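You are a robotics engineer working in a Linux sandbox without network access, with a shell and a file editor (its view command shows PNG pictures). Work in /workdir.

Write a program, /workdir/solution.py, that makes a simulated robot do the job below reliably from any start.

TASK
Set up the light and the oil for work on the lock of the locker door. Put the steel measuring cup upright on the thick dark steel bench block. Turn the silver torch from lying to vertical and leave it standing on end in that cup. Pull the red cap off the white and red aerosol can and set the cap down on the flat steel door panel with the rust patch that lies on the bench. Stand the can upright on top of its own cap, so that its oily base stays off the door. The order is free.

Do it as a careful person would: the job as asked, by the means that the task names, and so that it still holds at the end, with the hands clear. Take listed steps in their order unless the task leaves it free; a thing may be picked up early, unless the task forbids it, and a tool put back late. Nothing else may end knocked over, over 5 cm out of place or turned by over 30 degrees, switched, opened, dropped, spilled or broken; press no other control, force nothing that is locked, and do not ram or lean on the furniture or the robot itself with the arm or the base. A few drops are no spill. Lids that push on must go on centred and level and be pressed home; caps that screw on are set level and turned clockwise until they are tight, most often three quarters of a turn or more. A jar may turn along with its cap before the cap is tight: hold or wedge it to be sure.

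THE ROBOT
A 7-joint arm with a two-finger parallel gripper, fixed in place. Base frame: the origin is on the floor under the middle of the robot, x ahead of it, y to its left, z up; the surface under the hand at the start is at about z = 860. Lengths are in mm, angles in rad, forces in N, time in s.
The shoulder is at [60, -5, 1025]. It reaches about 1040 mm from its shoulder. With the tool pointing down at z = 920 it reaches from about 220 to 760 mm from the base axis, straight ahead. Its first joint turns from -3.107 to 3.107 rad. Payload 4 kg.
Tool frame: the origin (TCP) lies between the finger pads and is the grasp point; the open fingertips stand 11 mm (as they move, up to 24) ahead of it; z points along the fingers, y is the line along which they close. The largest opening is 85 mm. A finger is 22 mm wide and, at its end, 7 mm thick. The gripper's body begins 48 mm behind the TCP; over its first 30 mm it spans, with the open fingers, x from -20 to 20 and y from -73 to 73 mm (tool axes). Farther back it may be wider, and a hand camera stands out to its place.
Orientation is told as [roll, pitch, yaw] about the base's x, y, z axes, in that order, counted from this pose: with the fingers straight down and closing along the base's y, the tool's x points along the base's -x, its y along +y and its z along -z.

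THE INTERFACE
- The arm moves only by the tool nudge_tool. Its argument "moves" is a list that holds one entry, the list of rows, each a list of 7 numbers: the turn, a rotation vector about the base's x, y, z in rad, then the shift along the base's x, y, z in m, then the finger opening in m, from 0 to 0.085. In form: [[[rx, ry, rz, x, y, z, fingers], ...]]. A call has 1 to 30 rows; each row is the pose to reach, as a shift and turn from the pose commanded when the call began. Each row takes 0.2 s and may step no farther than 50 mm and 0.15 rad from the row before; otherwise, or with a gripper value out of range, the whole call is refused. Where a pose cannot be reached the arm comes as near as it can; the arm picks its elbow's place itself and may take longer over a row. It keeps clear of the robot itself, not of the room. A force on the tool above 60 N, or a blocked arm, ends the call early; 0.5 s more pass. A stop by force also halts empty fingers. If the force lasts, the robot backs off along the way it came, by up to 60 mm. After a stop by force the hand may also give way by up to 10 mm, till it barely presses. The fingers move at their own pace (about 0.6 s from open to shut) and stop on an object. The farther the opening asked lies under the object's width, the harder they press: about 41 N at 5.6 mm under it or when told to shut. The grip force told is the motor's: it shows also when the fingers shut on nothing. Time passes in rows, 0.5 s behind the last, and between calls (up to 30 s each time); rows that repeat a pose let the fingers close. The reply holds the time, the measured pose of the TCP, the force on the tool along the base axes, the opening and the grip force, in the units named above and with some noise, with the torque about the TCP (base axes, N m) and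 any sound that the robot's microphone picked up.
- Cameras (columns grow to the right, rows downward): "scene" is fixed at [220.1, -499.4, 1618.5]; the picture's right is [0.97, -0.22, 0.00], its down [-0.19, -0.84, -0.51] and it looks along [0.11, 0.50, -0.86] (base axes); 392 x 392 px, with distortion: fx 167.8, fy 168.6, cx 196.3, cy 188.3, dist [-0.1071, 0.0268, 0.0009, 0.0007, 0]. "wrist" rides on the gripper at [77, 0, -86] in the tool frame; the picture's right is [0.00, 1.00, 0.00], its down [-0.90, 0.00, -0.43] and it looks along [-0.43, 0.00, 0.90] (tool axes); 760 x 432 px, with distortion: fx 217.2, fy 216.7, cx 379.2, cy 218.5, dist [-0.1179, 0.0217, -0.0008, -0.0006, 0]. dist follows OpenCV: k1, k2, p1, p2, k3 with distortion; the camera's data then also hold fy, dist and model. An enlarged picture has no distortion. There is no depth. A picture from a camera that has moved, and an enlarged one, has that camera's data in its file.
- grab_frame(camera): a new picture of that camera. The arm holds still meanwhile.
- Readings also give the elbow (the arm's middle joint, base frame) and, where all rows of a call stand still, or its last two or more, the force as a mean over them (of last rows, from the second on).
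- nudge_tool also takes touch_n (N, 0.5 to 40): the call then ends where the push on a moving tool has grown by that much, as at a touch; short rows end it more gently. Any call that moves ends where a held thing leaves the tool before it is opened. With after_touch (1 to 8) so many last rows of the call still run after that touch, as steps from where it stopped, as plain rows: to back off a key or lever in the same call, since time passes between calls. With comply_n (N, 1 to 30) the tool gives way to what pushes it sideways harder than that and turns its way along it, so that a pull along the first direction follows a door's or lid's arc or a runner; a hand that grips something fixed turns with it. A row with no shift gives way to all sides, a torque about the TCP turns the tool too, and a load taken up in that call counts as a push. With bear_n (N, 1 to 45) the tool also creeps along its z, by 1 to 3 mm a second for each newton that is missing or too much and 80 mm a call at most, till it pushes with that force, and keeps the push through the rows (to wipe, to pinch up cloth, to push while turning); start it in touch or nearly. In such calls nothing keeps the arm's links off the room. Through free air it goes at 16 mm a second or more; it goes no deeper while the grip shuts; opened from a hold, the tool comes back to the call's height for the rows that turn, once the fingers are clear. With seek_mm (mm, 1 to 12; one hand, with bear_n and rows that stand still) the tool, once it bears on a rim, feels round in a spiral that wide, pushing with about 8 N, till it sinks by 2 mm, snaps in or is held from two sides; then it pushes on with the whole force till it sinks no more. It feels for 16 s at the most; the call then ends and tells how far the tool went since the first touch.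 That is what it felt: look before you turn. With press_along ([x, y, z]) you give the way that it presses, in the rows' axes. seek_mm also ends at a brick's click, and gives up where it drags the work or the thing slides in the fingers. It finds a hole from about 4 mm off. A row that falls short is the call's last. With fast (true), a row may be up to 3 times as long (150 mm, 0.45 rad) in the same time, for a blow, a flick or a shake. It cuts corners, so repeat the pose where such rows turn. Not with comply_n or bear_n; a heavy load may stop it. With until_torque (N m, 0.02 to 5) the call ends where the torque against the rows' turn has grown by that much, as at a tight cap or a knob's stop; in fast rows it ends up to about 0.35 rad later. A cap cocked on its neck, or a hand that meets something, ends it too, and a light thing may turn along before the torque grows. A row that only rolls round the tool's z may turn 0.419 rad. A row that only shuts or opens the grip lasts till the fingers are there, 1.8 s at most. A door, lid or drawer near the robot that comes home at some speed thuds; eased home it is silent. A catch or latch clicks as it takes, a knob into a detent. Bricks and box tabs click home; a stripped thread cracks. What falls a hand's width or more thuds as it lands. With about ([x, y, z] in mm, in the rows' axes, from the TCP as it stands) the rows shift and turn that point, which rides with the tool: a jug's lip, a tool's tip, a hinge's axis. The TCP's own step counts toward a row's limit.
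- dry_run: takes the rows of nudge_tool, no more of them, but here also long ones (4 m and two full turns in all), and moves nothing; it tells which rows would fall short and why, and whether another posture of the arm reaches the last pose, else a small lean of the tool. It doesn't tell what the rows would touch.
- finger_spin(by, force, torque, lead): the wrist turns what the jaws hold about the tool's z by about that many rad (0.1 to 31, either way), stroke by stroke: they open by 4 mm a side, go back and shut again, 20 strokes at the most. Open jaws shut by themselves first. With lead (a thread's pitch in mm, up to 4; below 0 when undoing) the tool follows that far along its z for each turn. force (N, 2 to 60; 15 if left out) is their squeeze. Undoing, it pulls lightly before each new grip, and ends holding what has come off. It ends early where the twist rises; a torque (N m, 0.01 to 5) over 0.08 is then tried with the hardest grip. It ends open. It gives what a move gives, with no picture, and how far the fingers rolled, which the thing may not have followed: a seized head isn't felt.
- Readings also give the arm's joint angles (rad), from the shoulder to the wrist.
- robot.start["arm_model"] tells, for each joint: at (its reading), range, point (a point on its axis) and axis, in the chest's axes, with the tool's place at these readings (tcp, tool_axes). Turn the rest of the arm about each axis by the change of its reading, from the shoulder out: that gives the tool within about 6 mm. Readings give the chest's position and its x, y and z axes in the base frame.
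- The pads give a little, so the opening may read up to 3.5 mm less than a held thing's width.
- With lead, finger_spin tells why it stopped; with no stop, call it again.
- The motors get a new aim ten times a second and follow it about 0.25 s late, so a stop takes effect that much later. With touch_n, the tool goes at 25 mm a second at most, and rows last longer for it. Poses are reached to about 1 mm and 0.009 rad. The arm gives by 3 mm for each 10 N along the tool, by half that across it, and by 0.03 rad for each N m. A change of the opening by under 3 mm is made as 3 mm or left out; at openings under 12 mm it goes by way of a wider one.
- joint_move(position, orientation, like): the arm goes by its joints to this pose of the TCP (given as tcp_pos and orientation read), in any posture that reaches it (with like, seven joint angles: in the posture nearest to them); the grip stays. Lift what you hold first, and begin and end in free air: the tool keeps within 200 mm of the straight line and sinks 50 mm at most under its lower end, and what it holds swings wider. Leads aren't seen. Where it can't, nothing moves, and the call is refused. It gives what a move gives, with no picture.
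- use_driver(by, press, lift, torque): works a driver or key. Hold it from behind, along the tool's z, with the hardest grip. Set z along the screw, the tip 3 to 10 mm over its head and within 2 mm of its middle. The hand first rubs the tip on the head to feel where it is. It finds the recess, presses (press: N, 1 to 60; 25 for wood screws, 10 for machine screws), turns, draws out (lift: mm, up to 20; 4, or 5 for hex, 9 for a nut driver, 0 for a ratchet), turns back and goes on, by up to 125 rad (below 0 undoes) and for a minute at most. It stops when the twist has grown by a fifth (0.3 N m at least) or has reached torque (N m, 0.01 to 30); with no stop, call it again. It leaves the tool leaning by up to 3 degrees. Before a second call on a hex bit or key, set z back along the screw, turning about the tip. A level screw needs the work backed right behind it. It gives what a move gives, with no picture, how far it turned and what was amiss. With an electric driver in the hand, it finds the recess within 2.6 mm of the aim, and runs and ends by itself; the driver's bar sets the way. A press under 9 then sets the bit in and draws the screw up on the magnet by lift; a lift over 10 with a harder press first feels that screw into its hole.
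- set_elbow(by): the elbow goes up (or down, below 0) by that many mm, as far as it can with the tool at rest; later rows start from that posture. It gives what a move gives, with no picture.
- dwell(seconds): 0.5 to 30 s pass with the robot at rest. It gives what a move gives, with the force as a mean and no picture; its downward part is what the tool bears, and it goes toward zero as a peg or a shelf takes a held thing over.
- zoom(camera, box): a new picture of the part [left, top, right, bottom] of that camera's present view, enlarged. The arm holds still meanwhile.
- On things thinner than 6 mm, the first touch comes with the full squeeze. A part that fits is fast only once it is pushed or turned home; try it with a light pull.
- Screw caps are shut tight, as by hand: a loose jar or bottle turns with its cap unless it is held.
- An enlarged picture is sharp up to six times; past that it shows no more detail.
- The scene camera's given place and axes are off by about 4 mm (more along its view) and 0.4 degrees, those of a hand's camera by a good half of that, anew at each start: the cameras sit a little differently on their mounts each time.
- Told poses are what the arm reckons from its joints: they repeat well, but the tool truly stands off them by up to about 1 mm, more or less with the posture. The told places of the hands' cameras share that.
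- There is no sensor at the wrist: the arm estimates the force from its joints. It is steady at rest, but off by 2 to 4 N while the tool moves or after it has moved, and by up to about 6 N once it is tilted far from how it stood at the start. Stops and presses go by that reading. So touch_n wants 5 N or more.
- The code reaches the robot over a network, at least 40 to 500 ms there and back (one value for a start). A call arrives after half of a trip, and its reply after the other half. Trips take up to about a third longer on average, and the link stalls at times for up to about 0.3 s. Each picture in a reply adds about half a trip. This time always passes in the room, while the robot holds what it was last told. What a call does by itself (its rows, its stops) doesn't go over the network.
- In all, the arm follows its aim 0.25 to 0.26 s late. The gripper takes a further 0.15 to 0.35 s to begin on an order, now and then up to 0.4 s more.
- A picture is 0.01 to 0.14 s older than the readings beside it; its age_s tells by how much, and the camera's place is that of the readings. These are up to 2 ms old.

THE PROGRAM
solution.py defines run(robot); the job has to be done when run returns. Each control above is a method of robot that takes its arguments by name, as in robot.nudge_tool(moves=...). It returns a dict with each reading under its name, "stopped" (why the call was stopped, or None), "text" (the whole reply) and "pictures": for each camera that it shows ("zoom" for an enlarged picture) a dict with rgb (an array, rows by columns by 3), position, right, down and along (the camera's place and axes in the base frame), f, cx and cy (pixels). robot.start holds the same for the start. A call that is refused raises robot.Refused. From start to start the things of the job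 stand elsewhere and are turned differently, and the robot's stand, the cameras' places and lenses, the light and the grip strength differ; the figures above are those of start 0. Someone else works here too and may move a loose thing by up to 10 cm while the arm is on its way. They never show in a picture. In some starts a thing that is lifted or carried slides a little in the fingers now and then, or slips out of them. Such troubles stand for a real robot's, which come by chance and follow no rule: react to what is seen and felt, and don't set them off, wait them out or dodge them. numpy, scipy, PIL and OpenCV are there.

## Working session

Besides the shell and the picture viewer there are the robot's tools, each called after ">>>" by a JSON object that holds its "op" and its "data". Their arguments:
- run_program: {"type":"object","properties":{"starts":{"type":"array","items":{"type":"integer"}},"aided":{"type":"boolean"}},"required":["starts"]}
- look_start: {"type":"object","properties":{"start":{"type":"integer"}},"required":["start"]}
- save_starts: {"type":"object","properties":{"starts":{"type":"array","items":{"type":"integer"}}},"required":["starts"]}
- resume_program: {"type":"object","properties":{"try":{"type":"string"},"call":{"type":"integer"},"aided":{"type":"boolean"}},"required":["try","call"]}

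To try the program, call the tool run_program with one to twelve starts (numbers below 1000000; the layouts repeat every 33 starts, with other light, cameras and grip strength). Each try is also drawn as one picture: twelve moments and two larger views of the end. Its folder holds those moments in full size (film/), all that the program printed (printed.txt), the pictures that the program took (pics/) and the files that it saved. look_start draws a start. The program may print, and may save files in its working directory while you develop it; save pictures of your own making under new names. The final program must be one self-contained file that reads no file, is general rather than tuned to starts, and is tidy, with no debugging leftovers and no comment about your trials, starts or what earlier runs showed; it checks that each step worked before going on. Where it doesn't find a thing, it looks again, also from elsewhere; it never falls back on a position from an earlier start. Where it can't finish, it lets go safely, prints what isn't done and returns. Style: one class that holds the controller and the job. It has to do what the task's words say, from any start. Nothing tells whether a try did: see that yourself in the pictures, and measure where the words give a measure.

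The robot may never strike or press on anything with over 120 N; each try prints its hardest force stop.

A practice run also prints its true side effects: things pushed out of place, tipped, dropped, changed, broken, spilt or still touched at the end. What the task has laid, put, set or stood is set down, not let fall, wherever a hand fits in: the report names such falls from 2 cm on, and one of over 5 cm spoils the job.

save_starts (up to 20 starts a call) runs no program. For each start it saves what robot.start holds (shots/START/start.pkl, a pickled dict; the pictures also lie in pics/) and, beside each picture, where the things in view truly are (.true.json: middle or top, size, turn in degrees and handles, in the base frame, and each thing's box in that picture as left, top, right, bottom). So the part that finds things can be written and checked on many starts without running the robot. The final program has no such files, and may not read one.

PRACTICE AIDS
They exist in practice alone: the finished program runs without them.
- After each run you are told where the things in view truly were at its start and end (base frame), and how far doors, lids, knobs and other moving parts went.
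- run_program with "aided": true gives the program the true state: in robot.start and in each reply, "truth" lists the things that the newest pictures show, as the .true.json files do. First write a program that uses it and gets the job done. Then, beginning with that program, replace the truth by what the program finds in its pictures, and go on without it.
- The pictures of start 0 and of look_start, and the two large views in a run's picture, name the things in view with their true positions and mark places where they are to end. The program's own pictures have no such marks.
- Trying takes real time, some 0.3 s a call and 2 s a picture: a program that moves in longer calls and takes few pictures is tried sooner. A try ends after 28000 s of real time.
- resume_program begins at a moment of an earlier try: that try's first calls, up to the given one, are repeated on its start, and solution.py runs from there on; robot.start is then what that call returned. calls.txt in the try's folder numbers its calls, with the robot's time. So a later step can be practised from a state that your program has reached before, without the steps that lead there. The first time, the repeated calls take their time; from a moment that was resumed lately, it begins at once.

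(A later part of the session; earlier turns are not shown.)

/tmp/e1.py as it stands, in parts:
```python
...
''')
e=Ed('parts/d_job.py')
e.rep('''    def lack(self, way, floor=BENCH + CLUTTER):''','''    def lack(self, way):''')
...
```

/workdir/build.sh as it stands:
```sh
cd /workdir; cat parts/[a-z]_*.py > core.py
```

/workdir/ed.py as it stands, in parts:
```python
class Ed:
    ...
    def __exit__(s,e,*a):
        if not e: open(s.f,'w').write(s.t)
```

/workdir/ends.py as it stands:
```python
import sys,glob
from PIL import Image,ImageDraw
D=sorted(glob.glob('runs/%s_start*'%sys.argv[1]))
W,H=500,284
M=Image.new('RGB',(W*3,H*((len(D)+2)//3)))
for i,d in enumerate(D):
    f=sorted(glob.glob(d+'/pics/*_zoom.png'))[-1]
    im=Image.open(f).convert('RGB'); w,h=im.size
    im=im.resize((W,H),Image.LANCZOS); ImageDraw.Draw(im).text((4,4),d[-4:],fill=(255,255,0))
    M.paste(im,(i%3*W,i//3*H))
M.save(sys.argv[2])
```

```bash
cd /workdir && python3 lanes.py core_044 > /tmp/l0.txt 2>&1; python3 - <<'EOF'
t=open('/tmp/e1.py').read()
t=t.replace("e=Ed('parts/d_job.py')","e.__exit__(None)\ne=Ed('parts/d_job.py')")+"\ne.__exit__(None)\n"
exec(t)
EOF
sh build.sh && awk 'length>112 {print FILENAME": "FNR": "length}' core.py; diff core_044.py core.py | head -50; python3 lanes.py core > /tmp/l1.txt 2>&1; cat /tmp/l1.txt; diff /tmp/l0.txt /tmp/l1.txt && echo same
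```

```text
154,155c154
<     "cup": [shift(), *(shift(z=35) @ turn("YZ", np.pi / 2 - 0.083, roll) for roll in (-1.32, 1.32)),
<             shift(z=52) @ turn("X", np.pi)],
---
>     "cup": [shift()] + [shift(z=35) @ turn("YZ", np.pi / 2 - 0.083, roll) for roll in (-1.32, 1.32)],
643c642
<     def lack(self, way, floor=BENCH + CLUTTER):
---
>     def lack(self, way):
645c644
<         free, places = self.room(way, floor), way[:, :3, 3]
---
>         free, places = self.room(way), way[:, :3, 3]
1053,1059c1052,1057
<         shares = np.linspace(0, 1, 60)
<         ends = [(there[0] + np.copysign(NEAR + more, here[0] - there[0]), y, here[2])
<                 for more in (0, 60, 120) for y in (0, -30, -60)]
<         ways = np.tile(turn("Z", np.outer(np.arange(-4, 4.1, 0.4), shares)) @ self.tool, (len(ends), 1, 1, 1, 1))
<         lines = here + shares[:, None] * (np.array(ends) - here)[:, None]
<         ways[..., :3, 3] = apply(self.lane, lines)[:, None]
<         ways = ways.reshape(-1, len(shares), 4, 4)
---
>         back = np.sign(here[0] - there[0])
>         ends = apply(self.lane, box(there[0] + back * (NEAR + np.array([0, 60, 120])), (0, -30, -60), here[2:]))
>         shares, start = np.linspace(0, 1, 60), self.tool[:3, 3]
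>         turned = turn("Z", np.outer(np.arange(-4, 4.1, 0.4), shares)) @ self.tool
>         ways = np.tile(turned, (len(ends), 1, 1, 1))
>         ways[..., :3, 3] = start + shares[:, None] * np.repeat(ends - start, len(turned), 0)[:, None]
1063c1061
<                  + np.linalg.norm(ways[:, -1, :3, 3] - apply(self.lane, np.array(ends[:1])), axis=1) / 40)
---
>                  + np.linalg.norm(ways[:, -1, :3, 3] - ends[0], axis=1) / 40)
33 layouts; path rows meanh high edge dip nearedge clutter upright sight strain*10
cap mean [388, 23, 137, 341, 136, 0, 31, 242, 0, 78, 7] min [272, 18, 114, 246, 36, 0, 0, 161, 0, 62, 0] max [485, 30, 155, 435, 237, 0, 125, 320, 0, 100, 14]
can mean [336, 22, 79, 268, 136, 0, 32, 187, 0, 83, 4] min [196, 17, 76, 149, 36, 0, 0, 119, 0, 76, 3] max [451, 32, 85, 377, 237, 0, 125, 256, 0, 100, 5]
cup mean [535, 38, 60, 189, 78, -2, 116, 2, 0, 73, 2] min [265, 20, 52, 118, 20, -35, 0, 0, 0, 62, 1] max [733, 60, 130, 596, 163, 0, 327, 78, 0, 100, 6]
torch mean [900, 55, 72, 313, 88, -4, 90, 8, 299, 78, 9] min [548, 45, 54, 171, 41, -89, 0, 0, 173, 31, 3] max [1235, 72, 114, 592, 140, 0, 309, 228, 429, 100, 18]
odd [(0, 'torch', [981, 50, 110, 576, 80, 0, 309, 0, 386, 71, 9]), (1, 'torch', [1046, 55, 87, 483, 134, -49, 0, 0, 270, 71, 7]), (2, 'torch', [1121, 60, 60, 265, 103, -10, 140, 0, 345, 45, 13]), (4, 'torch', [1127, 59, 114, 592, 90, 0, 134, 0, 329, 71, 13]), (6, 'cup', [733, 60, 130, 596, 85, 0, 48, 0, 0, 62, 2]), (8, 'torch', [1235, 63, 109, 590, 85, 0, 168, 0, 317, 71, 4]), (12, 'torch', [1155, 61, 100, 528, 137, 0, 0, 0, 316, 71, 4]), (19, 'torch', [1048, 59, 63, 305, 59, 0, 231, 0, 422, 31, 12]), (26, 'torch', [627, 46, 88, 387, 41, 0, 84, 0, 328, 31, 14]), (28, 'torch', [1040, 57, 67, 336, 91, 0, 27, 38, 429, 48, 14]), (32, 'torch',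 [1043, 58, 109, 546, 126, 0, 0, 0, 309, 71, 4])]
same
```

```bash
cd /workdir && cp core.py solution.py && cp core.py core_045.py && python3 -m pyflakes solution.py 2>/dev/null; python3 -c "import solution" && cmp core.py solution.py && echo ok
```

```text
ok
```

>>> {"op": "run_program", "data": {"starts": [2023,2024,2025,2026,2027,2028,2029,2030,2031,2032,2033,2034]}}

```text
start 2023: the program ran to its end; ended at 245 s after 141 calls; force stops 0; side effects: none; picture: runs/045_start2023/film.png
truly, at the start (base frame, mm): measuring cup middle [428.0, 110.0, 886.0], turned 57.0 degrees; steel bench block middle [270.0, 392.0, 885.0], turned -115.0 degrees; torch middle [534.0, 2.0, 882.0], turned 23.0 degrees; penetrating oil can middle [274.0, 192.0, 941.0], turned 31.0 degrees; locker box door panel middle [395.0, 574.0, 870.0], turned -47.0 degrees; lid middle [274.0, 192.0, 1013.0], turned 31.0 degrees
truly, at the end (base frame, mm): measuring cup middle [280.0, 433.0, 936.0], turned 77.0 degrees; steel bench block middle [270.0, 392.0, 885.0], turned -115.0 degrees; torch middle [271.0, 388.0, 997.0], turned 133.0 degrees; penetrating oil can middle [395.0, 575.0, 1006.0], turned 80.0 degrees; locker box door panel middle [395.0, 574.0, 870.0], turned -47.0 degrees; lid middle [394.0, 576.0, 903.0], turned 45.0 degrees; locker box door stop middle [548.0, 630.0, 985.0], turned to 40.0 degrees (shut -45.0, open 60.0); left fixing tab middle [638.0, 666.0, 1125.0], turned to 50.0 degrees (shut 0.0, open 60.0); spare locker key middle [491.0, 371.0, 862.0], turned 25.0 degrees; locker box hinge middle [734.0, 444.0, 985.0], turned to 0.0 degrees (shut 0.0, open 95.0); screw tray middle [590.0, 308.0, 869.0], turned -45.0 degrees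; right fixing tab middle [801.0, 504.0, 1125.0], turned to 50.0 degrees (shut 0.0, open 60.0); steel locker box middle [734.0, 595.0, 987.0], turned -45.0 degrees
truly, parts that move: locker box door stop turns from -45 (shut) to 60 (open) degrees: 40 at the start, 40 to 40 on the way, 40 at the end; left fixing tab turns from 0 (shut) to 60 (open) degrees: 50 at the start, 50 to 50 on the way, 50 at the end; locker box hinge turns from 0 (shut) to 95 (open) degrees: 0 at the start, 0 to 0 on the way, 0 at the end; locker box door lock barrel turns from 0 (shut) to 360 (open) degrees: -0 at the start, -0 to -0 on the way, -0 at the end; right fixing tab turns from 0 (shut) to 60 (open) degrees: 50 at the start, 50 to 50 on the way, 50 at the end; middle bench drawer slides from 0 (shut) to 320 (open) mm: 0 at the start, 0 to 0 on the way, 0 at the end; right bench drawer slides from 0 (shut) to 320 (open) mm: 0 at the start, 0 to 0 on the way, 0 at the end
move: the torch has left the fingers

start 2024: the program ran to its end; ended at 530 s after 213 calls; force stops 0; side effects: none; picture: runs/045_start2024/film.png
truly, at the start (base frame, mm): measuring cup middle [535.0, 195.0, 886.0], turned -138.0 degrees; steel bench block middle [199.0, 358.0, 885.0], turned 135.0 degrees; torch middle [695.0, -36.0, 882.0], turned 27.0 degrees; penetrating oil can middle [414.0, 214.0, 941.0], turned -110.0 degrees; locker box door panel middle [466.0, 574.0, 870.0], turned -47.0 degrees; lid middle [414.0, 214.0, 1013.0], turned -110.0 degrees
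truly, at the end (base frame, mm): measuring cup middle [239.0, 374.0, 936.0], turned 24.0 degrees; steel bench block middle [199.0, 358.0, 885.0], turned 135.0 degrees; torch middle [203.0, 355.0, 997.0], turned 113.0 degrees; penetrating oil can middle [448.0, 554.0, 1006.0], turned -45.0 degrees; locker box door panel middle [466.0, 574.0, 870.0], turned -47.0 degrees; lid middle [446.0, 555.0, 903.0], turned -90.0 degrees; locker box door stop middle [619.0, 630.0, 985.0], turned to 40.0 degrees (shut -45.0, open 60.0); spare locker key middle [562.0, 371.0, 862.0], turned 25.0 degrees; left fixing tab middle [709.0, 666.0, 1125.0], turned to 50.0 degrees (shut 0.0, open 60.0); locker box hinge middle [805.0, 444.0, 985.0], turned to 0.0 degrees (shut 0.0, open 95.0); screw tray middle [661.0, 308.0, 869.0], turned -45.0 degrees; right fixing tab middle [871.0, 504.0, 1125.0], turned to 50.0 degrees (shut 0.0, open 60.0); steel locker box middle [805.0, 595.0, 987.0], turned -45.0 degrees
truly, parts that move: middle bench drawer slides from 0 (shut) to 320 (open) mm: 0 at the start, 0 to 0 on the way, 0 at the end; left bench drawer slides from 0 (shut) to 320 (open) mm: 0 at the start, 0 to 0 on the way, 0 at the end; locker box door stop turns from -45 (shut) to 60 (open) degrees: 40 at the start, 40 to 40 on the way, 40 at the end; left fixing tab turns from 0 (shut) to 60 (open) degrees: 50 at the start, 50 to 50 on the way, 50 at the end; locker box hinge turns from 0 (shut) to 95 (open) degrees: 0 at the start, 0 to 0 on the way, 0 at the end; locker box door lock barrel turns from 0 (shut) to 360 (open) degrees: -0 at the start, -0 to -0 on the way, -0 at the end; right fixing tab turns from 0 (shut) to 60 (open) degrees: 50 at the start, 50 to 50 on the way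, 50 at the end; right bench drawer slides from 0 (shut) to 320 (open) mm: 0 at the start, 0 to 0 on the way, 0 at the end
move: the cup is nowhere to be seen
move: the torch needs a new grip
move: there is no grip for the cup

start 2025: the program ran to its end; ended at 273 s after 145 calls; force stops 0; side effects: none; picture: runs/045_start2025/film.png
truly, at the start (base frame, mm): measuring cup middle [530.0, 160.0, 886.0], turned -169.0 degrees; steel bench block middle [216.0, 506.0, 885.0], turned -36.0 degrees; torch middle [764.0, -111.0, 882.0], turned -177.0 degrees; penetrating oil can middle [366.0, 315.0, 941.0], turned 41.0 degrees; locker box door panel middle [466.0, 574.0, 870.0], turned -47.0 degrees; lid middle [366.0, 315.0, 1013.0], turned 41.0 degrees
truly, at the end (base frame, mm): measuring cup middle [223.0, 547.0, 936.0], turned 83.0 degrees; steel bench block middle [216.0, 506.0, 885.0], turned -37.0 degrees; torch middle [221.0, 502.0, 997.0], turned 139.0 degrees; penetrating oil can middle [490.0, 549.0, 1006.0], turned 159.0 degrees; locker box door panel middle [466.0, 574.0, 870.0], turned -47.0 degrees; lid middle [490.0, 549.0, 903.0], turned 46.0 degrees; locker box door stop middle [619.0, 630.0, 985.0], turned to 40.0 degrees (shut -45.0, open 60.0); left fixing tab middle [709.0, 666.0, 1125.0], turned to 50.0 degrees (shut 0.0, open 60.0); spare locker key middle [562.0, 371.0, 862.0], turned 25.0 degrees; locker box hinge middle [805.0, 444.0, 985.0], turned to 0.0 degrees (shut 0.0, open 95.0); screw tray middle [661.0, 308.0, 869.0], turned -45.0 degrees; right fixing tab middle [871.0, 504.0, 1125.0], turned to 50.0 degrees (shut 0.0, open 60.0); steel locker box middle [805.0, 595.0, 987.0], turned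 -45.0 degrees; screwdriver middle [787.0, 213.0, 872.0], turned 35.0 degrees
truly, parts that move: locker box door stop turns from -45 (shut) to 60 (open) degrees: 40 at the start, 40 to 40 on the way, 40 at the end; left bench drawer slides from 0 (shut) to 320 (open) mm: 0 at the start, 0 to 0 on the way, 0 at the end; locker box door lock barrel turns from 0 (shut) to 360 (open) degrees: -0 at the start, -0 to -0 on the way, 0 at the end; left fixing tab turns from 0 (shut) to 60 (open) degrees: 50 at the start, 50 to 50 on the way, 50 at the end; locker box hinge turns from 0 (shut) to 95 (open) degrees: 0 at the start, 0 to 0 on the way, 0 at the end; right fixing tab turns from 0 (shut) to 60 (open) degrees: 50 at the start, 50 to 50 on the way, 50 at the end; bent end of the strip turns from 0 (shut) to 60 (open) degrees: 35 at the start, 35 to 35 on the way, 35 at the end; vice jaw slides from 0 (shut) to 80 (open) mm: 0 at the start, 0 to 0 on the way, 0 at the end
move: the can has left the fingers

start 2026: the program ran to its end; ended at 269 s after 158 calls; force stops 0; side effects: none; picture: runs/045_start2026/film.png
truly, at the start (base frame, mm): measuring cup middle [562.0, 192.0, 886.0], turned -90.0 degrees; steel bench block middle [121.0, 568.0, 885.0], turned 86.0 degrees; torch middle [689.0, -37.0, 882.0], turned 53.0 degrees; penetrating oil can middle [378.0, 261.0, 941.0], turned 25.0 degrees; locker box door panel middle [466.0, 574.0, 870.0], turned -47.0 degrees; lid middle [378.0, 261.0, 1013.0], turned 25.0 degrees
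truly, at the end (base frame, mm): measuring cup middle [138.0, 607.0, 936.0], turned 69.0 degrees; steel bench block middle [121.0, 568.0, 885.0], turned 86.0 degrees; torch middle [125.0, 566.0, 997.0], turned -172.0 degrees; penetrating oil can middle [491.0, 548.0, 1006.0], turned 76.0 degrees; locker box door panel middle [466.0, 574.0, 870.0], turned -47.0 degrees; lid middle [492.0, 549.0, 903.0], turned 29.0 degrees; locker box door stop middle [619.0, 630.0, 985.0], turned to 40.0 degrees (shut -45.0, open 60.0); left fixing tab middle [709.0, 666.0, 1125.0], turned to 50.0 degrees (shut 0.0, open 60.0); spare locker key middle [562.0, 371.0, 862.0], turned 25.0 degrees; locker box hinge middle [805.0, 444.0, 985.0], turned to 0.0 degrees (shut 0.0, open 95.0); screw tray middle [661.0, 308.0, 869.0], turned -45.0 degrees; right fixing tab middle [871.0, 504.0, 1125.0], turned to 50.0 degrees (shut 0.0, open 60.0); steel locker box middle [805.0, 595.0, 987.0], turned -45.0 degrees
truly, parts that move: middle bench drawer slides from 0 (shut) to 320 (open) mm: 0 at the start, 0 to 0 on the way, 0 at the end; left bench drawer slides from 0 (shut) to 320 (open) mm: 0 at the start, 0 to 0 on the way, 0 at the end; locker box door stop turns from -45 (shut) to 60 (open) degrees: 40 at the start, 40 to 40 on the way, 40 at the end; left fixing tab turns from 0 (shut) to 60 (open) degrees: 50 at the start, 50 to 50 on the way, 50 at the end; locker box hinge turns from 0 (shut) to 95 (open) degrees: 0 at the start, 0 to 0 on the way, 0 at the end; locker box door lock barrel turns from 0 (shut) to 360 (open) degrees: -0 at the start, -0 to -0 on the way, -0 at the end; right fixing tab turns from 0 (shut) to 60 (open) degrees: 50 at the start, 50 to 50 on the way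, 50 at the end; right bench drawer slides from 0 (shut) to 320 (open) mm: 0 at the start, 0 to 0 on the way, 0 at the end
move: the torch has left the fingers
move: the torch has left the fingers

start 2027: the program ran to its end; ended at 315 s after 147 calls; force stops 0; side effects: none; picture: runs/045_start2027/film.png
truly, at the start (base frame, mm): measuring cup middle [593.0, 157.0, 886.0], turned -57.0 degrees; steel bench block middle [269.0, 327.0, 885.0], turned -124.0 degrees; torch middle [798.0, -141.0, 882.0], turned 123.0 degrees; penetrating oil can middle [344.0, 204.0, 941.0], turned -23.0 degrees; locker box door panel middle [466.0, 574.0, 870.0], turned -47.0 degrees; lid middle [344.0, 204.0, 1013.0], turned -23.0 degrees
truly, at the end (base frame, mm): measuring cup middle [307.0, 345.0, 936.0], turned 27.0 degrees; steel bench block middle [269.0, 327.0, 885.0], turned -124.0 degrees; torch middle [269.0, 326.0, 997.0], turned 143.0 degrees; penetrating oil can middle [489.0, 549.0, 1006.0], turned -43.0 degrees; locker box door panel middle [466.0, 574.0, 870.0], turned -47.0 degrees; lid middle [490.0, 550.0, 903.0], turned 3.0 degrees; locker box door stop middle [619.0, 630.0, 985.0], turned to 40.0 degrees (shut -45.0, open 60.0); left fixing tab middle [709.0, 666.0, 1125.0], turned to 50.0 degrees (shut 0.0, open 60.0); spare locker key middle [562.0, 371.0, 862.0], turned 25.0 degrees; locker box hinge middle [805.0, 444.0, 985.0], turned to 0.0 degrees (shut 0.0, open 95.0); screw tray middle [661.0, 308.0, 869.0], turned -45.0 degrees; right fixing tab middle [871.0, 504.0, 1125.0], turned to 50.0 degrees (shut 0.0, open 60.0); steel locker box middle [805.0, 595.0, 987.0], turned -45.0 degrees; screwdriver middle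 [787.0, 213.0, 872.0], turned 35.0 degrees
truly, parts that move: middle bench drawer slides from 0 (shut) to 320 (open) mm: 0 at the start, 0 to 0 on the way, 0 at the end; left bench drawer slides from 0 (shut) to 320 (open) mm: 0 at the start, 0 to 0 on the way, 0 at the end; locker box door stop turns from -45 (shut) to 60 (open) degrees: 40 at the start, 40 to 40 on the way, 40 at the end; left fixing tab turns from 0 (shut) to 60 (open) degrees: 50 at the start, 50 to 50 on the way, 50 at the end; locker box hinge turns from 0 (shut) to 95 (open) degrees: 0 at the start, 0 to 0 on the way, 0 at the end; locker box door lock barrel turns from 0 (shut) to 360 (open) degrees: -0 at the start, -0 to -0 on the way, 0 at the end; right fixing tab turns from 0 (shut) to 60 (open) degrees: 50 at the start, 50 to 50 on the way, 50 at the end; right bench drawer slides from 0 (shut) to 320 (open) mm: 0 at the start, 0 to 0 on the way, 0 at the end
move: the can has left the fingers

start 2028: the program ran to its end; ended at 197 s after 117 calls; force stops 0; side effects: none; picture: runs/045_start2028/film.png
truly, at the start (base frame, mm): measuring cup middle [366.0, 184.0, 886.0], turned 129.0 degrees; steel bench block middle [236.0, 352.0, 885.0], turned 145.0 degrees; torch middle [743.0, -20.0, 882.0], turned -139.0 degrees; penetrating oil can middle [448.0, 324.0, 941.0], turned 113.0 degrees; locker box door panel middle [430.0, 610.0, 870.0], turned -47.0 degrees; lid middle [448.0, 324.0, 1013.0], turned 113.0 degrees
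truly, at the end (base frame, mm): measuring cup middle [234.0, 395.0, 936.0], turned 92.0 degrees; steel bench block middle [236.0, 352.0, 885.0], turned 145.0 degrees; torch middle [233.0, 352.0, 997.0], turned 144.0 degrees; penetrating oil can middle [412.0, 589.0, 1006.0], turned 163.0 degrees; locker box door panel middle [430.0, 610.0, 870.0], turned -47.0 degrees; lid middle [410.0, 589.0, 903.0], turned 147.0 degrees; locker box door stop middle [583.0, 665.0, 985.0], turned to 40.0 degrees (shut -45.0, open 60.0); spare locker key middle [527.0, 407.0, 862.0], turned 25.0 degrees; left fixing tab middle [673.0, 702.0, 1125.0], turned to 50.0 degrees (shut 0.0, open 60.0); locker box hinge middle [770.0, 480.0, 985.0], turned to 0.0 degrees (shut 0.0, open 95.0); screw tray middle [626.0, 343.0, 869.0], turned -45.0 degrees; right fixing tab middle [836.0, 539.0, 1125.0], turned to 50.0 degrees (shut 0.0, open 60.0); steel locker box middle [769.0, 631.0, 987.0], turned -45.0 degrees
truly, parts that move: locker box hinge turns from 0 (shut) to 95 (open) degrees: 0 at the start, 0 to 0 on the way, 0 at the end; locker box door stop turns from -45 (shut) to 60 (open) degrees: 40 at the start, 40 to 40 on the way, 40 at the end; left fixing tab turns from 0 (shut) to 60 (open) degrees: 50 at the start, 50 to 50 on the way, 50 at the end; right fixing tab turns from 0 (shut) to 60 (open) degrees: 50 at the start, 50 to 50 on the way, 50 at the end; locker box door lock barrel turns from 0 (shut) to 360 (open) degrees: -0 at the start, -0 to -0 on the way, 0 at the end; bent end of the strip turns from 0 (shut) to 60 (open) degrees: 35 at the start, 35 to 35 on the way, 35 at the end; right bench drawer slides from 0 (shut) to 320 (open) mm: 0 at the start, 0 to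 0 on the way, 0 at the end; middle bench drawer slides from 0 (shut) to 320 (open) mm: 0 at the start, 0 to 0 on the way, 0 at the end

start 2029: the program ran to its end; ended at 653 s after 341 calls; force stops 0; side effects: lubricant can tipped; picture: runs/045_start2029/film.png
truly, at the start (base frame, mm): measuring cup middle [522.0, 175.0, 886.0], turned 43.0 degrees; steel bench block middle [203.0, 452.0, 885.0], turned -29.0 degrees; torch middle [703.0, 43.0, 882.0], turned -31.0 degrees; penetrating oil can middle [365.0, 232.0, 941.0], turned 0.0 degrees; locker box door panel middle [430.0, 610.0, 870.0], turned -47.0 degrees; lid middle [365.0, 232.0, 1013.0], turned 0.0 degrees
truly, at the end (base frame, mm): measuring cup middle [200.0, 492.0, 936.0], turned 93.0 degrees; steel bench block middle [203.0, 452.0, 885.0], turned -29.0 degrees; torch middle [201.0, 448.0, 997.0], turned 157.0 degrees; penetrating oil can middle [312.0, 557.0, 906.0], turned -18.0 degrees; locker box door panel middle [440.0, 629.0, 870.0], turned -42.0 degrees; lid middle [354.0, 614.0, 919.0], turned -19.0 degrees; screw tray middle [626.0, 343.0, 869.0], turned -45.0 degrees; locker box door stop middle [583.0, 665.0, 985.0], turned to 40.0 degrees (shut -45.0, open 60.0); sanding block middle [226.0, 792.0, 875.0], turned 40.0 degrees
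truly, parts that move: middle bench drawer slides from 0 (shut) to 320 (open) mm: 0 at the start, 0 to 0 on the way, 0 at the end; left bench drawer slides from 0 (shut) to 320 (open) mm: 0 at the start, 0 to 0 on the way, 0 at the end; locker box door stop turns from -45 (shut) to 60 (open) degrees: 40 at the start, 40 to 40 on the way, 40 at the end; left fixing tab turns from 0 (shut) to 60 (open) degrees: 50 at the start, 50 to 50 on the way, 50 at the end; locker box hinge turns from 0 (shut) to 95 (open) degrees: 0 at the start, 0 to 0 on the way, 0 at the end; locker box door lock barrel turns from 0 (shut) to 360 (open) degrees: 0 at the start, 0 to 0 on the way, 0 at the end; right fixing tab turns from 0 (shut) to 60 (open) degrees: 50 at the start, 50 to 50 on the way, 50 at the end; right bench drawer slides from 0 (shut) to 320 (open) mm: 0 at the start, 0 to 0 on the way, 0 at the end
move: the cap has left the fingers
move: the fingers cannot get round the cap
move: the fingers cannot get round the cap
move: the fingers cannot get round the cap
move: the fingers cannot get round the cap
move: the fingers cannot get round the cap
Not done: the cap does not stand on the door.
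Not done: the can does not stand on the cap.

start 2030: the program ran to its end; ended at 186 s after 113 calls; force stops 0; side effects: none; picture: runs/045_start2030/film.png
truly, at the start (base frame, mm): measuring cup middle [517.0, 97.0, 886.0], turned 77.0 degrees; steel bench block middle [121.0, 441.0, 885.0], turned -38.0 degrees; torch middle [744.0, -204.0, 882.0], turned -176.0 degrees; penetrating oil can middle [361.0, 367.0, 941.0], turned -178.0 degrees; locker box door panel middle [466.0, 503.0, 870.0], turned -47.0 degrees; lid middle [361.0, 367.0, 1013.0], turned -178.0 degrees
truly, at the end (base frame, mm): measuring cup middle [116.0, 483.0, 936.0], turned 96.0 degrees; steel bench block middle [121.0, 441.0, 885.0], turned -39.0 degrees; torch middle [120.0, 442.0, 997.0], turned 162.0 degrees; penetrating oil can middle [466.0, 503.0, 1006.0], turned 156.0 degrees; locker box door panel middle [466.0, 503.0, 870.0], turned -47.0 degrees; lid middle [466.0, 503.0, 903.0], turned 171.0 degrees; locker box door stop middle [619.0, 559.0, 985.0], turned to 40.0 degrees (shut -45.0, open 60.0); left fixing tab middle [709.0, 596.0, 1125.0], turned to 50.0 degrees (shut 0.0, open 60.0); spare locker key middle [562.0, 301.0, 862.0], turned 25.0 degrees; locker box hinge middle [805.0, 374.0, 985.0], turned to 0.0 degrees (shut 0.0, open 95.0); screw tray middle [661.0, 237.0, 869.0], turned -45.0 degrees; right fixing tab middle [871.0, 433.0, 1125.0], turned to 50.0 degrees (shut 0.0, open 60.0); steel locker box middle [805.0, 525.0, 987.0], turned -45.0 degrees
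truly, parts that move: locker box door stop turns from -45 (shut) to 60 (open) degrees: 40 at the start, 40 to 40 on the way, 40 at the end; left fixing tab turns from 0 (shut) to 60 (open) degrees: 50 at the start, 50 to 50 on the way, 50 at the end; locker box door lock barrel turns from 0 (shut) to 360 (open) degrees: -0 at the start, -0 to -0 on the way, 0 at the end; locker box hinge turns from 0 (shut) to 95 (open) degrees: 0 at the start, 0 to 0 on the way, 0 at the end; right fixing tab turns from 0 (shut) to 60 (open) degrees: 50 at the start, 50 to 50 on the way, 50 at the end; bent end of the strip turns from 0 (shut) to 60 (open) degrees: 35 at the start, 35 to 35 on the way, 35 at the end; vice jaw slides from 0 (shut) to 80 (open) mm: 0 at the start, 0 to 0 on the way, 0 at the end

start 2031: the program ran to its end; ended at 180 s after 112 calls; force stops 0; side effects: none; picture: runs/045_start2031/film.png
truly, at the start (base frame, mm): measuring cup middle [412.0, 269.0, 886.0], turned 145.0 degrees; steel bench block middle [83.0, 573.0, 885.0], turned 50.0 degrees; torch middle [735.0, -69.0, 882.0], turned -77.0 degrees; penetrating oil can middle [508.0, 383.0, 941.0], turned 23.0 degrees; locker box door panel middle [466.0, 645.0, 870.0], turned -47.0 degrees; lid middle [508.0, 383.0, 1013.0], turned 23.0 degrees
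truly, at the end (base frame, mm): measuring cup middle [80.0, 615.0, 936.0], turned 98.0 degrees; steel bench block middle [83.0, 573.0, 885.0], turned 50.0 degrees; torch middle [89.0, 572.0, 997.0], turned 151.0 degrees; penetrating oil can middle [450.0, 582.0, 1006.0], turned 58.0 degrees; locker box door panel middle [466.0, 645.0, 870.0], turned -47.0 degrees; lid middle [450.0, 583.0, 903.0], turned 47.0 degrees; spare locker key middle [562.0, 442.0, 862.0], turned 25.0 degrees; locker box door stop middle [619.0, 701.0, 985.0], turned to 40.0 degrees (shut -45.0, open 60.0); hinge screw middle [651.0, 419.0, 865.0], turned -105.0 degrees; left fixing tab middle [709.0, 737.0, 1125.0], turned to 50.0 degrees (shut 0.0, open 60.0); screw tray middle [661.0, 379.0, 869.0], turned -45.0 degrees; locker box hinge middle [805.0, 516.0, 985.0], turned to 0.0 degrees (shut 0.0, open 95.0); right fixing tab middle [871.0, 575.0, 1125.0], turned to 50.0 degrees (shut 0.0, open 60.0); steel locker box middle [804.0, 666.0, 987.0], turned -45.0 degrees; screwdriver middle [787.0, 284.0, 872.0], turned 35.0 degrees
truly, parts that move: locker box hinge turns from 0 (shut) to 95 (open) degrees: 0 at the start, 0 to 0 on the way, 0 at the end; locker box door stop turns from -45 (shut) to 60 (open) degrees: 40 at the start, 40 to 40 on the way, 40 at the end; middle bench drawer slides from 0 (shut) to 320 (open) mm: 0 at the start, 0 to 0 on the way, 0 at the end; left fixing tab turns from 0 (shut) to 60 (open) degrees: 50 at the start, 50 to 50 on the way, 50 at the end; right fixing tab turns from 0 (shut) to 60 (open) degrees: 50 at the start, 50 to 50 on the way, 50 at the end; locker box door lock barrel turns from 0 (shut) to 360 (open) degrees: -0 at the start, -0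 to -0 on the way, 0 at the end; left bench drawer slides from 0 (shut) to 320 (open) mm: 0 at the start, 0 to 0 on the way, 0 at the end; right bench drawer slides from 0 (shut) to 320 (open) mm: 0 at the start, 0 to 0 on the way, 0 at the end

start 2032: the program ran to its end; ended at 344 s after 205 calls; force stops 0; side effects: none; picture: runs/045_start2032/film.png
truly, at the start (base frame, mm): measuring cup middle [393.0, 121.0, 886.0], turned 61.0 degrees; steel bench block middle [125.0, 385.0, 885.0], turned 161.0 degrees; torch middle [677.0, -163.0, 882.0], turned -10.0 degrees; penetrating oil can middle [360.0, 317.0, 941.0], turned -151.0 degrees; locker box door panel middle [395.0, 574.0, 870.0], turned -47.0 degrees; lid middle [360.0, 317.0, 1013.0], turned -151.0 degrees
truly, at the end (base frame, mm): measuring cup middle [111.0, 425.0, 936.0], turned 110.0 degrees; steel bench block middle [125.0, 385.0, 885.0], turned 161.0 degrees; torch middle [125.0, 386.0, 997.0], turned 160.0 degrees; penetrating oil can middle [400.0, 570.0, 1006.0], turned -92.0 degrees; locker box door panel middle [395.0, 574.0, 870.0], turned -47.0 degrees; lid middle [399.0, 571.0, 903.0], turned -149.0 degrees; locker box door stop middle [548.0, 630.0, 985.0], turned to 40.0 degrees (shut -45.0, open 60.0); left fixing tab middle [638.0, 667.0, 1125.0], turned to 50.0 degrees (shut 0.0, open 60.0); spare locker key middle [491.0, 371.0, 862.0], turned 25.0 degrees; locker box hinge middle [734.0, 445.0, 985.0], turned to 0.0 degrees (shut 0.0, open 95.0); right fixing tab middle [801.0, 504.0, 1125.0], turned to 50.0 degrees (shut 0.0, open 60.0); screw tray middle [590.0, 308.0, 869.0], turned -45.0 degrees; steel locker box middle [734.0,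 596.0, 987.0], turned -45.0 degrees
truly, parts that move: locker box door stop turns from -45 (shut) to 60 (open) degrees: 40 at the start, 40 to 40 on the way, 40 at the end; left fixing tab turns from 0 (shut) to 60 (open) degrees: 50 at the start, 50 to 50 on the way, 50 at the end; locker box hinge turns from 0 (shut) to 95 (open) degrees: 0 at the start, 0 to 0 on the way, 0 at the end; middle bench drawer slides from 0 (shut) to 320 (open) mm: 0 at the start, 0 to 0 on the way, 0 at the end; left bench drawer slides from 0 (shut) to 320 (open) mm: 0 at the start, 0 to 0 on the way, 0 at the end; locker box door lock barrel turns from 0 (shut) to 360 (open) degrees: -0 at the start, -0 to -0 on the way, 0 at the end; vice jaw slides from 0 (shut) to 80 (open) mm: 0 at the start, 0 to 0 on the way, 0 at the end; bent end of the strip turns from 0 (shut) to 60 (open) degrees: 35 at the start, 35 to 35 on the way, 35 at the end
move: the cap does not come off

start 2033: the program ran to its end; ended at 263 s after 147 calls; force stops 0; side effects: none; picture: runs/045_start2033/film.png
truly, at the start (base frame, mm): measuring cup middle [403.0, 167.0, 886.0], turned 103.0 degrees; steel bench block middle [86.0, 532.0, 885.0], turned 35.0 degrees; torch middle [610.0, 67.0, 882.0], turned -28.0 degrees; penetrating oil can middle [297.0, 497.0, 941.0], turned -86.0 degrees; locker box door panel middle [430.0, 610.0, 870.0], turned -47.0 degrees; lid middle [297.0, 497.0, 1013.0], turned -86.0 degrees
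truly, at the end (base frame, mm): measuring cup middle [78.0, 569.0, 936.0], turned 104.0 degrees; steel bench block middle [86.0, 532.0, 885.0], turned 35.0 degrees; torch middle [87.0, 529.0, 997.0], turned 151.0 degrees; penetrating oil can middle [409.0, 591.0, 1006.0], turned -108.0 degrees; locker box door panel middle [430.0, 610.0, 870.0], turned -47.0 degrees; lid middle [409.0, 591.0, 903.0], turned -86.0 degrees; locker box door stop middle [583.0, 665.0, 985.0], turned to 40.0 degrees (shut -45.0, open 60.0); spare locker key middle [527.0, 407.0, 862.0], turned 25.0 degrees; left fixing tab middle [673.0, 702.0, 1125.0], turned to 50.0 degrees (shut 0.0, open 60.0); locker box hinge middle [770.0, 480.0, 985.0], turned to 0.0 degrees (shut 0.0, open 95.0); screw tray middle [626.0, 343.0, 869.0], turned -45.0 degrees; right fixing tab middle [836.0, 539.0, 1125.0], turned to 50.0 degrees (shut 0.0, open 60.0); steel locker box middle [769.0, 631.0, 987.0], turned -45.0 degrees
truly, parts that move: locker box door stop turns from -45 (shut) to 60 (open) degrees: 40 at the start, 40 to 40 on the way, 40 at the end; left bench drawer slides from 0 (shut) to 320 (open) mm: 0 at the start, 0 to 0 on the way, 0 at the end; locker box door lock barrel turns from 0 (shut) to 360 (open) degrees: -0 at the start, -0 to -0 on the way, 0 at the end; locker box hinge turns from 0 (shut) to 95 (open) degrees: 0 at the start, 0 to 0 on the way, 0 at the end; middle bench drawer slides from 0 (shut) to 320 (open) mm: 0 at the start, 0 to 0 on the way, 0 at the end; right fixing tab turns from 0 (shut) to 60 (open) degrees: 50 at the start, 50 to 50 on the way, 50 at the end; right bench drawer slides from 0 (shut) to 320 (open) mm: 0 at the start, 0 to 0 on the way, 0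 at the end; left fixing tab turns from 0 (shut) to 60 (open) degrees: 50 at the start, 50 to 50 on the way, 50 at the end
move: the torch has left the fingers

start 2034: the program ran to its end; ended at 220 s after 116 calls; force stops 0; side effects: none; picture: runs/045_start2034/film.png
truly, at the start (base frame, mm): measuring cup middle [345.0, 223.0, 886.0], turned -45.0 degrees; steel bench block middle [199.0, 444.0, 885.0], turned -40.0 degrees; torch middle [557.0, 23.0, 882.0], turned -97.0 degrees; penetrating oil can middle [484.0, 160.0, 941.0], turned -66.0 degrees; locker box door panel middle [430.0, 539.0, 870.0], turned -47.0 degrees; lid middle [484.0, 160.0, 1013.0], turned -66.0 degrees
truly, at the end (base frame, mm): measuring cup middle [223.0, 479.0, 936.0], turned 57.0 degrees; steel bench block middle [199.0, 444.0, 885.0], turned -40.0 degrees; torch middle [199.0, 444.0, 997.0], turned 139.0 degrees; penetrating oil can middle [431.0, 538.0, 1006.0], turned 5.0 degrees; locker box door panel middle [430.0, 539.0, 870.0], turned -47.0 degrees; lid middle [431.0, 538.0, 903.0], turned -25.0 degrees; locker box door stop middle [583.0, 595.0, 985.0], turned to 40.0 degrees (shut -45.0, open 60.0); left fixing tab middle [673.0, 631.0, 1125.0], turned to 50.0 degrees (shut 0.0, open 60.0); spare locker key middle [527.0, 336.0, 862.0], turned 25.0 degrees; locker box hinge middle [770.0, 409.0, 985.0], turned to 0.0 degrees (shut 0.0, open 95.0); screw tray middle [626.0, 272.0, 869.0], turned -45.0 degrees; right fixing tab middle [836.0, 469.0, 1125.0], turned to 50.0 degrees (shut 0.0, open 60.0); steel locker box middle [769.0, 560.0, 987.0], turned -45.0 degrees
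truly, parts that move: locker box hinge turns from 0 (shut) to 95 (open) degrees: 0 at the start, 0 to 0 on the way, 0 at the end; middle bench drawer slides from 0 (shut) to 320 (open) mm: 0 at the start, 0 to 0 on the way, 0 at the end; locker box door stop turns from -45 (shut) to 60 (open) degrees: 40 at the start, 40 to 40 on the way, 40 at the end; left fixing tab turns from 0 (shut) to 60 (open) degrees: 50 at the start, 50 to 50 on the way, 50 at the end; locker box door lock barrel turns from 0 (shut) to 360 (open) degrees: -0 at the start, -0 to -0 on the way, 0 at the end; right fixing tab turns from 0 (shut) to 60 (open) degrees: 50 at the start, 50 to 50 on the way, 50 at the end
```

```bash
cd /workdir && python3 ends.py 045 /tmp/e45.png; ls runs/045_start2029 runs/045_start2029/pics | head -40; cat runs/045_start2029/printed.txt; cut -c1-220 runs/045_start2029/calls.txt | head -90
```

```text
runs/045_start2029:
calls.txt
film
film.png
pics
printed.txt
solution.py

runs/045_start2029/pics:
000_scene.json
000_scene.png
000_wrist.json
000_wrist.png
001_zoom.json
001_zoom.png
002_zoom.json
002_zoom.png
005_zoom.json
005_zoom.png
007_zoom.json
007_zoom.png
010_zoom.json
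010_zoom.png
012_zoom.json
012_zoom.png
015_zoom.json
015_zoom.png
017_zoom.json
017_zoom.png
021_zoom.json
021_zoom.png
045_zoom.json
045_zoom.png
048_zoom.json
048_zoom.png
084_zoom.json
084_zoom.png
087_zoom.json
087_zoom.png
089_zoom.json
move: the cap has left the fingers
move: the fingers cannot get round the cap
move: the fingers cannot get round the cap
move: the fingers cannot get round the cap
move: the fingers cannot get round the cap
move: the fingers cannot get round the cap
Not done: the cap does not stand on the door.
Not done: the can does not stand on the cap.
1 0.2 s zoom
2 0.9 s zoom
3 14.8 s joint_move
4 15.3 s zoom
5 19.3 s nudge_tool
6 19.7 s zoom
7 24.1 s nudge_tool
8 24.6 s zoom
9 27.6 s nudge_tool
10 28.0 s zoom
11 42.0 s nudge_tool
12 42.4 s zoom
13 44.4 s nudge_tool
14 44.8 s zoom
15 46.3 s nudge_tool
16 49.3 s nudge_tool
17 49.7 s zoom
18 51.2 s nudge_tool
19 52.4 s nudge_tool
20 54.8 s nudge_tool
21 56.6 s nudge_tool
22 57.7 s nudge_tool
23 60.1 s nudge_tool
24 61.7 s nudge_tool
25 62.8 s nudge_tool
26 65.0 s nudge_tool
27 66.8 s nudge_tool
28 67.9 s nudge_tool
29 70.1 s nudge_tool
30 71.9 s nudge_tool
31 73.0 s nudge_tool
32 75.5 s nudge_tool
33 77.2 s nudge_tool
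34 78.3 s nudge_tool
35 80.5 s nudge_tool
36 81.0 s zoom
37 83.3 s nudge_tool
38 83.8 s zoom
39 86.7 s nudge_tool
40 88.5 s nudge_tool
41 89.6 s nudge_tool
42 92.0 s nudge_tool
43 93.8 s nudge_tool
44 94.9 s nudge_tool
45 97.3 s nudge_tool
46 99.0 s nudge_tool
47 100.2 s nudge_tool
48 102.4 s nudge_tool
49 104.2 s nudge_tool
50 105.3 s nudge_tool
51 107.7 s nudge_tool
52 109.4 s nudge_tool
53 110.6 s nudge_tool
54 113.0 s nudge_tool
55 114.7 s nudge_tool
56 115.9 s nudge_tool
57 118.3 s nudge_tool
58 120.0 s nudge_tool
59 121.2 s nudge_tool
60 123.4 s nudge_tool
61 125.2 s nudge_tool
62 126.3 s nudge_tool
63 128.8 s nudge_tool
64 130.5 s nudge_tool
65 131.6 s nudge_tool
66 133.8 s nudge_tool
67 134.3 s zoom
68 137.4 s nudge_tool
69 137.9 s zoom
70 140.1 s nudge_tool
71 140.5 s zoom
72 145.5 s nudge_tool
73 147.2 s nudge_tool
74 149.2 s nudge_tool
75 152.0 s nudge_tool
76 152.4 s zoom
77 155.6 s nudge_tool
78 156.1 s zoom
79 159.4 s nudge_tool
80 159.8 s zoom
81 168.1 s nudge_tool
82 168.5 s zoom
83 170.6 s nudge_tool
84 171.0 s zoom
85 172.7 s nudge_tool
86 175.6 s nudge_tool
87 177.3 s nudge_tool
88 179.6 s nudge_tool
89 180.1 s zoom
90 182.3 s nudge_tool
```

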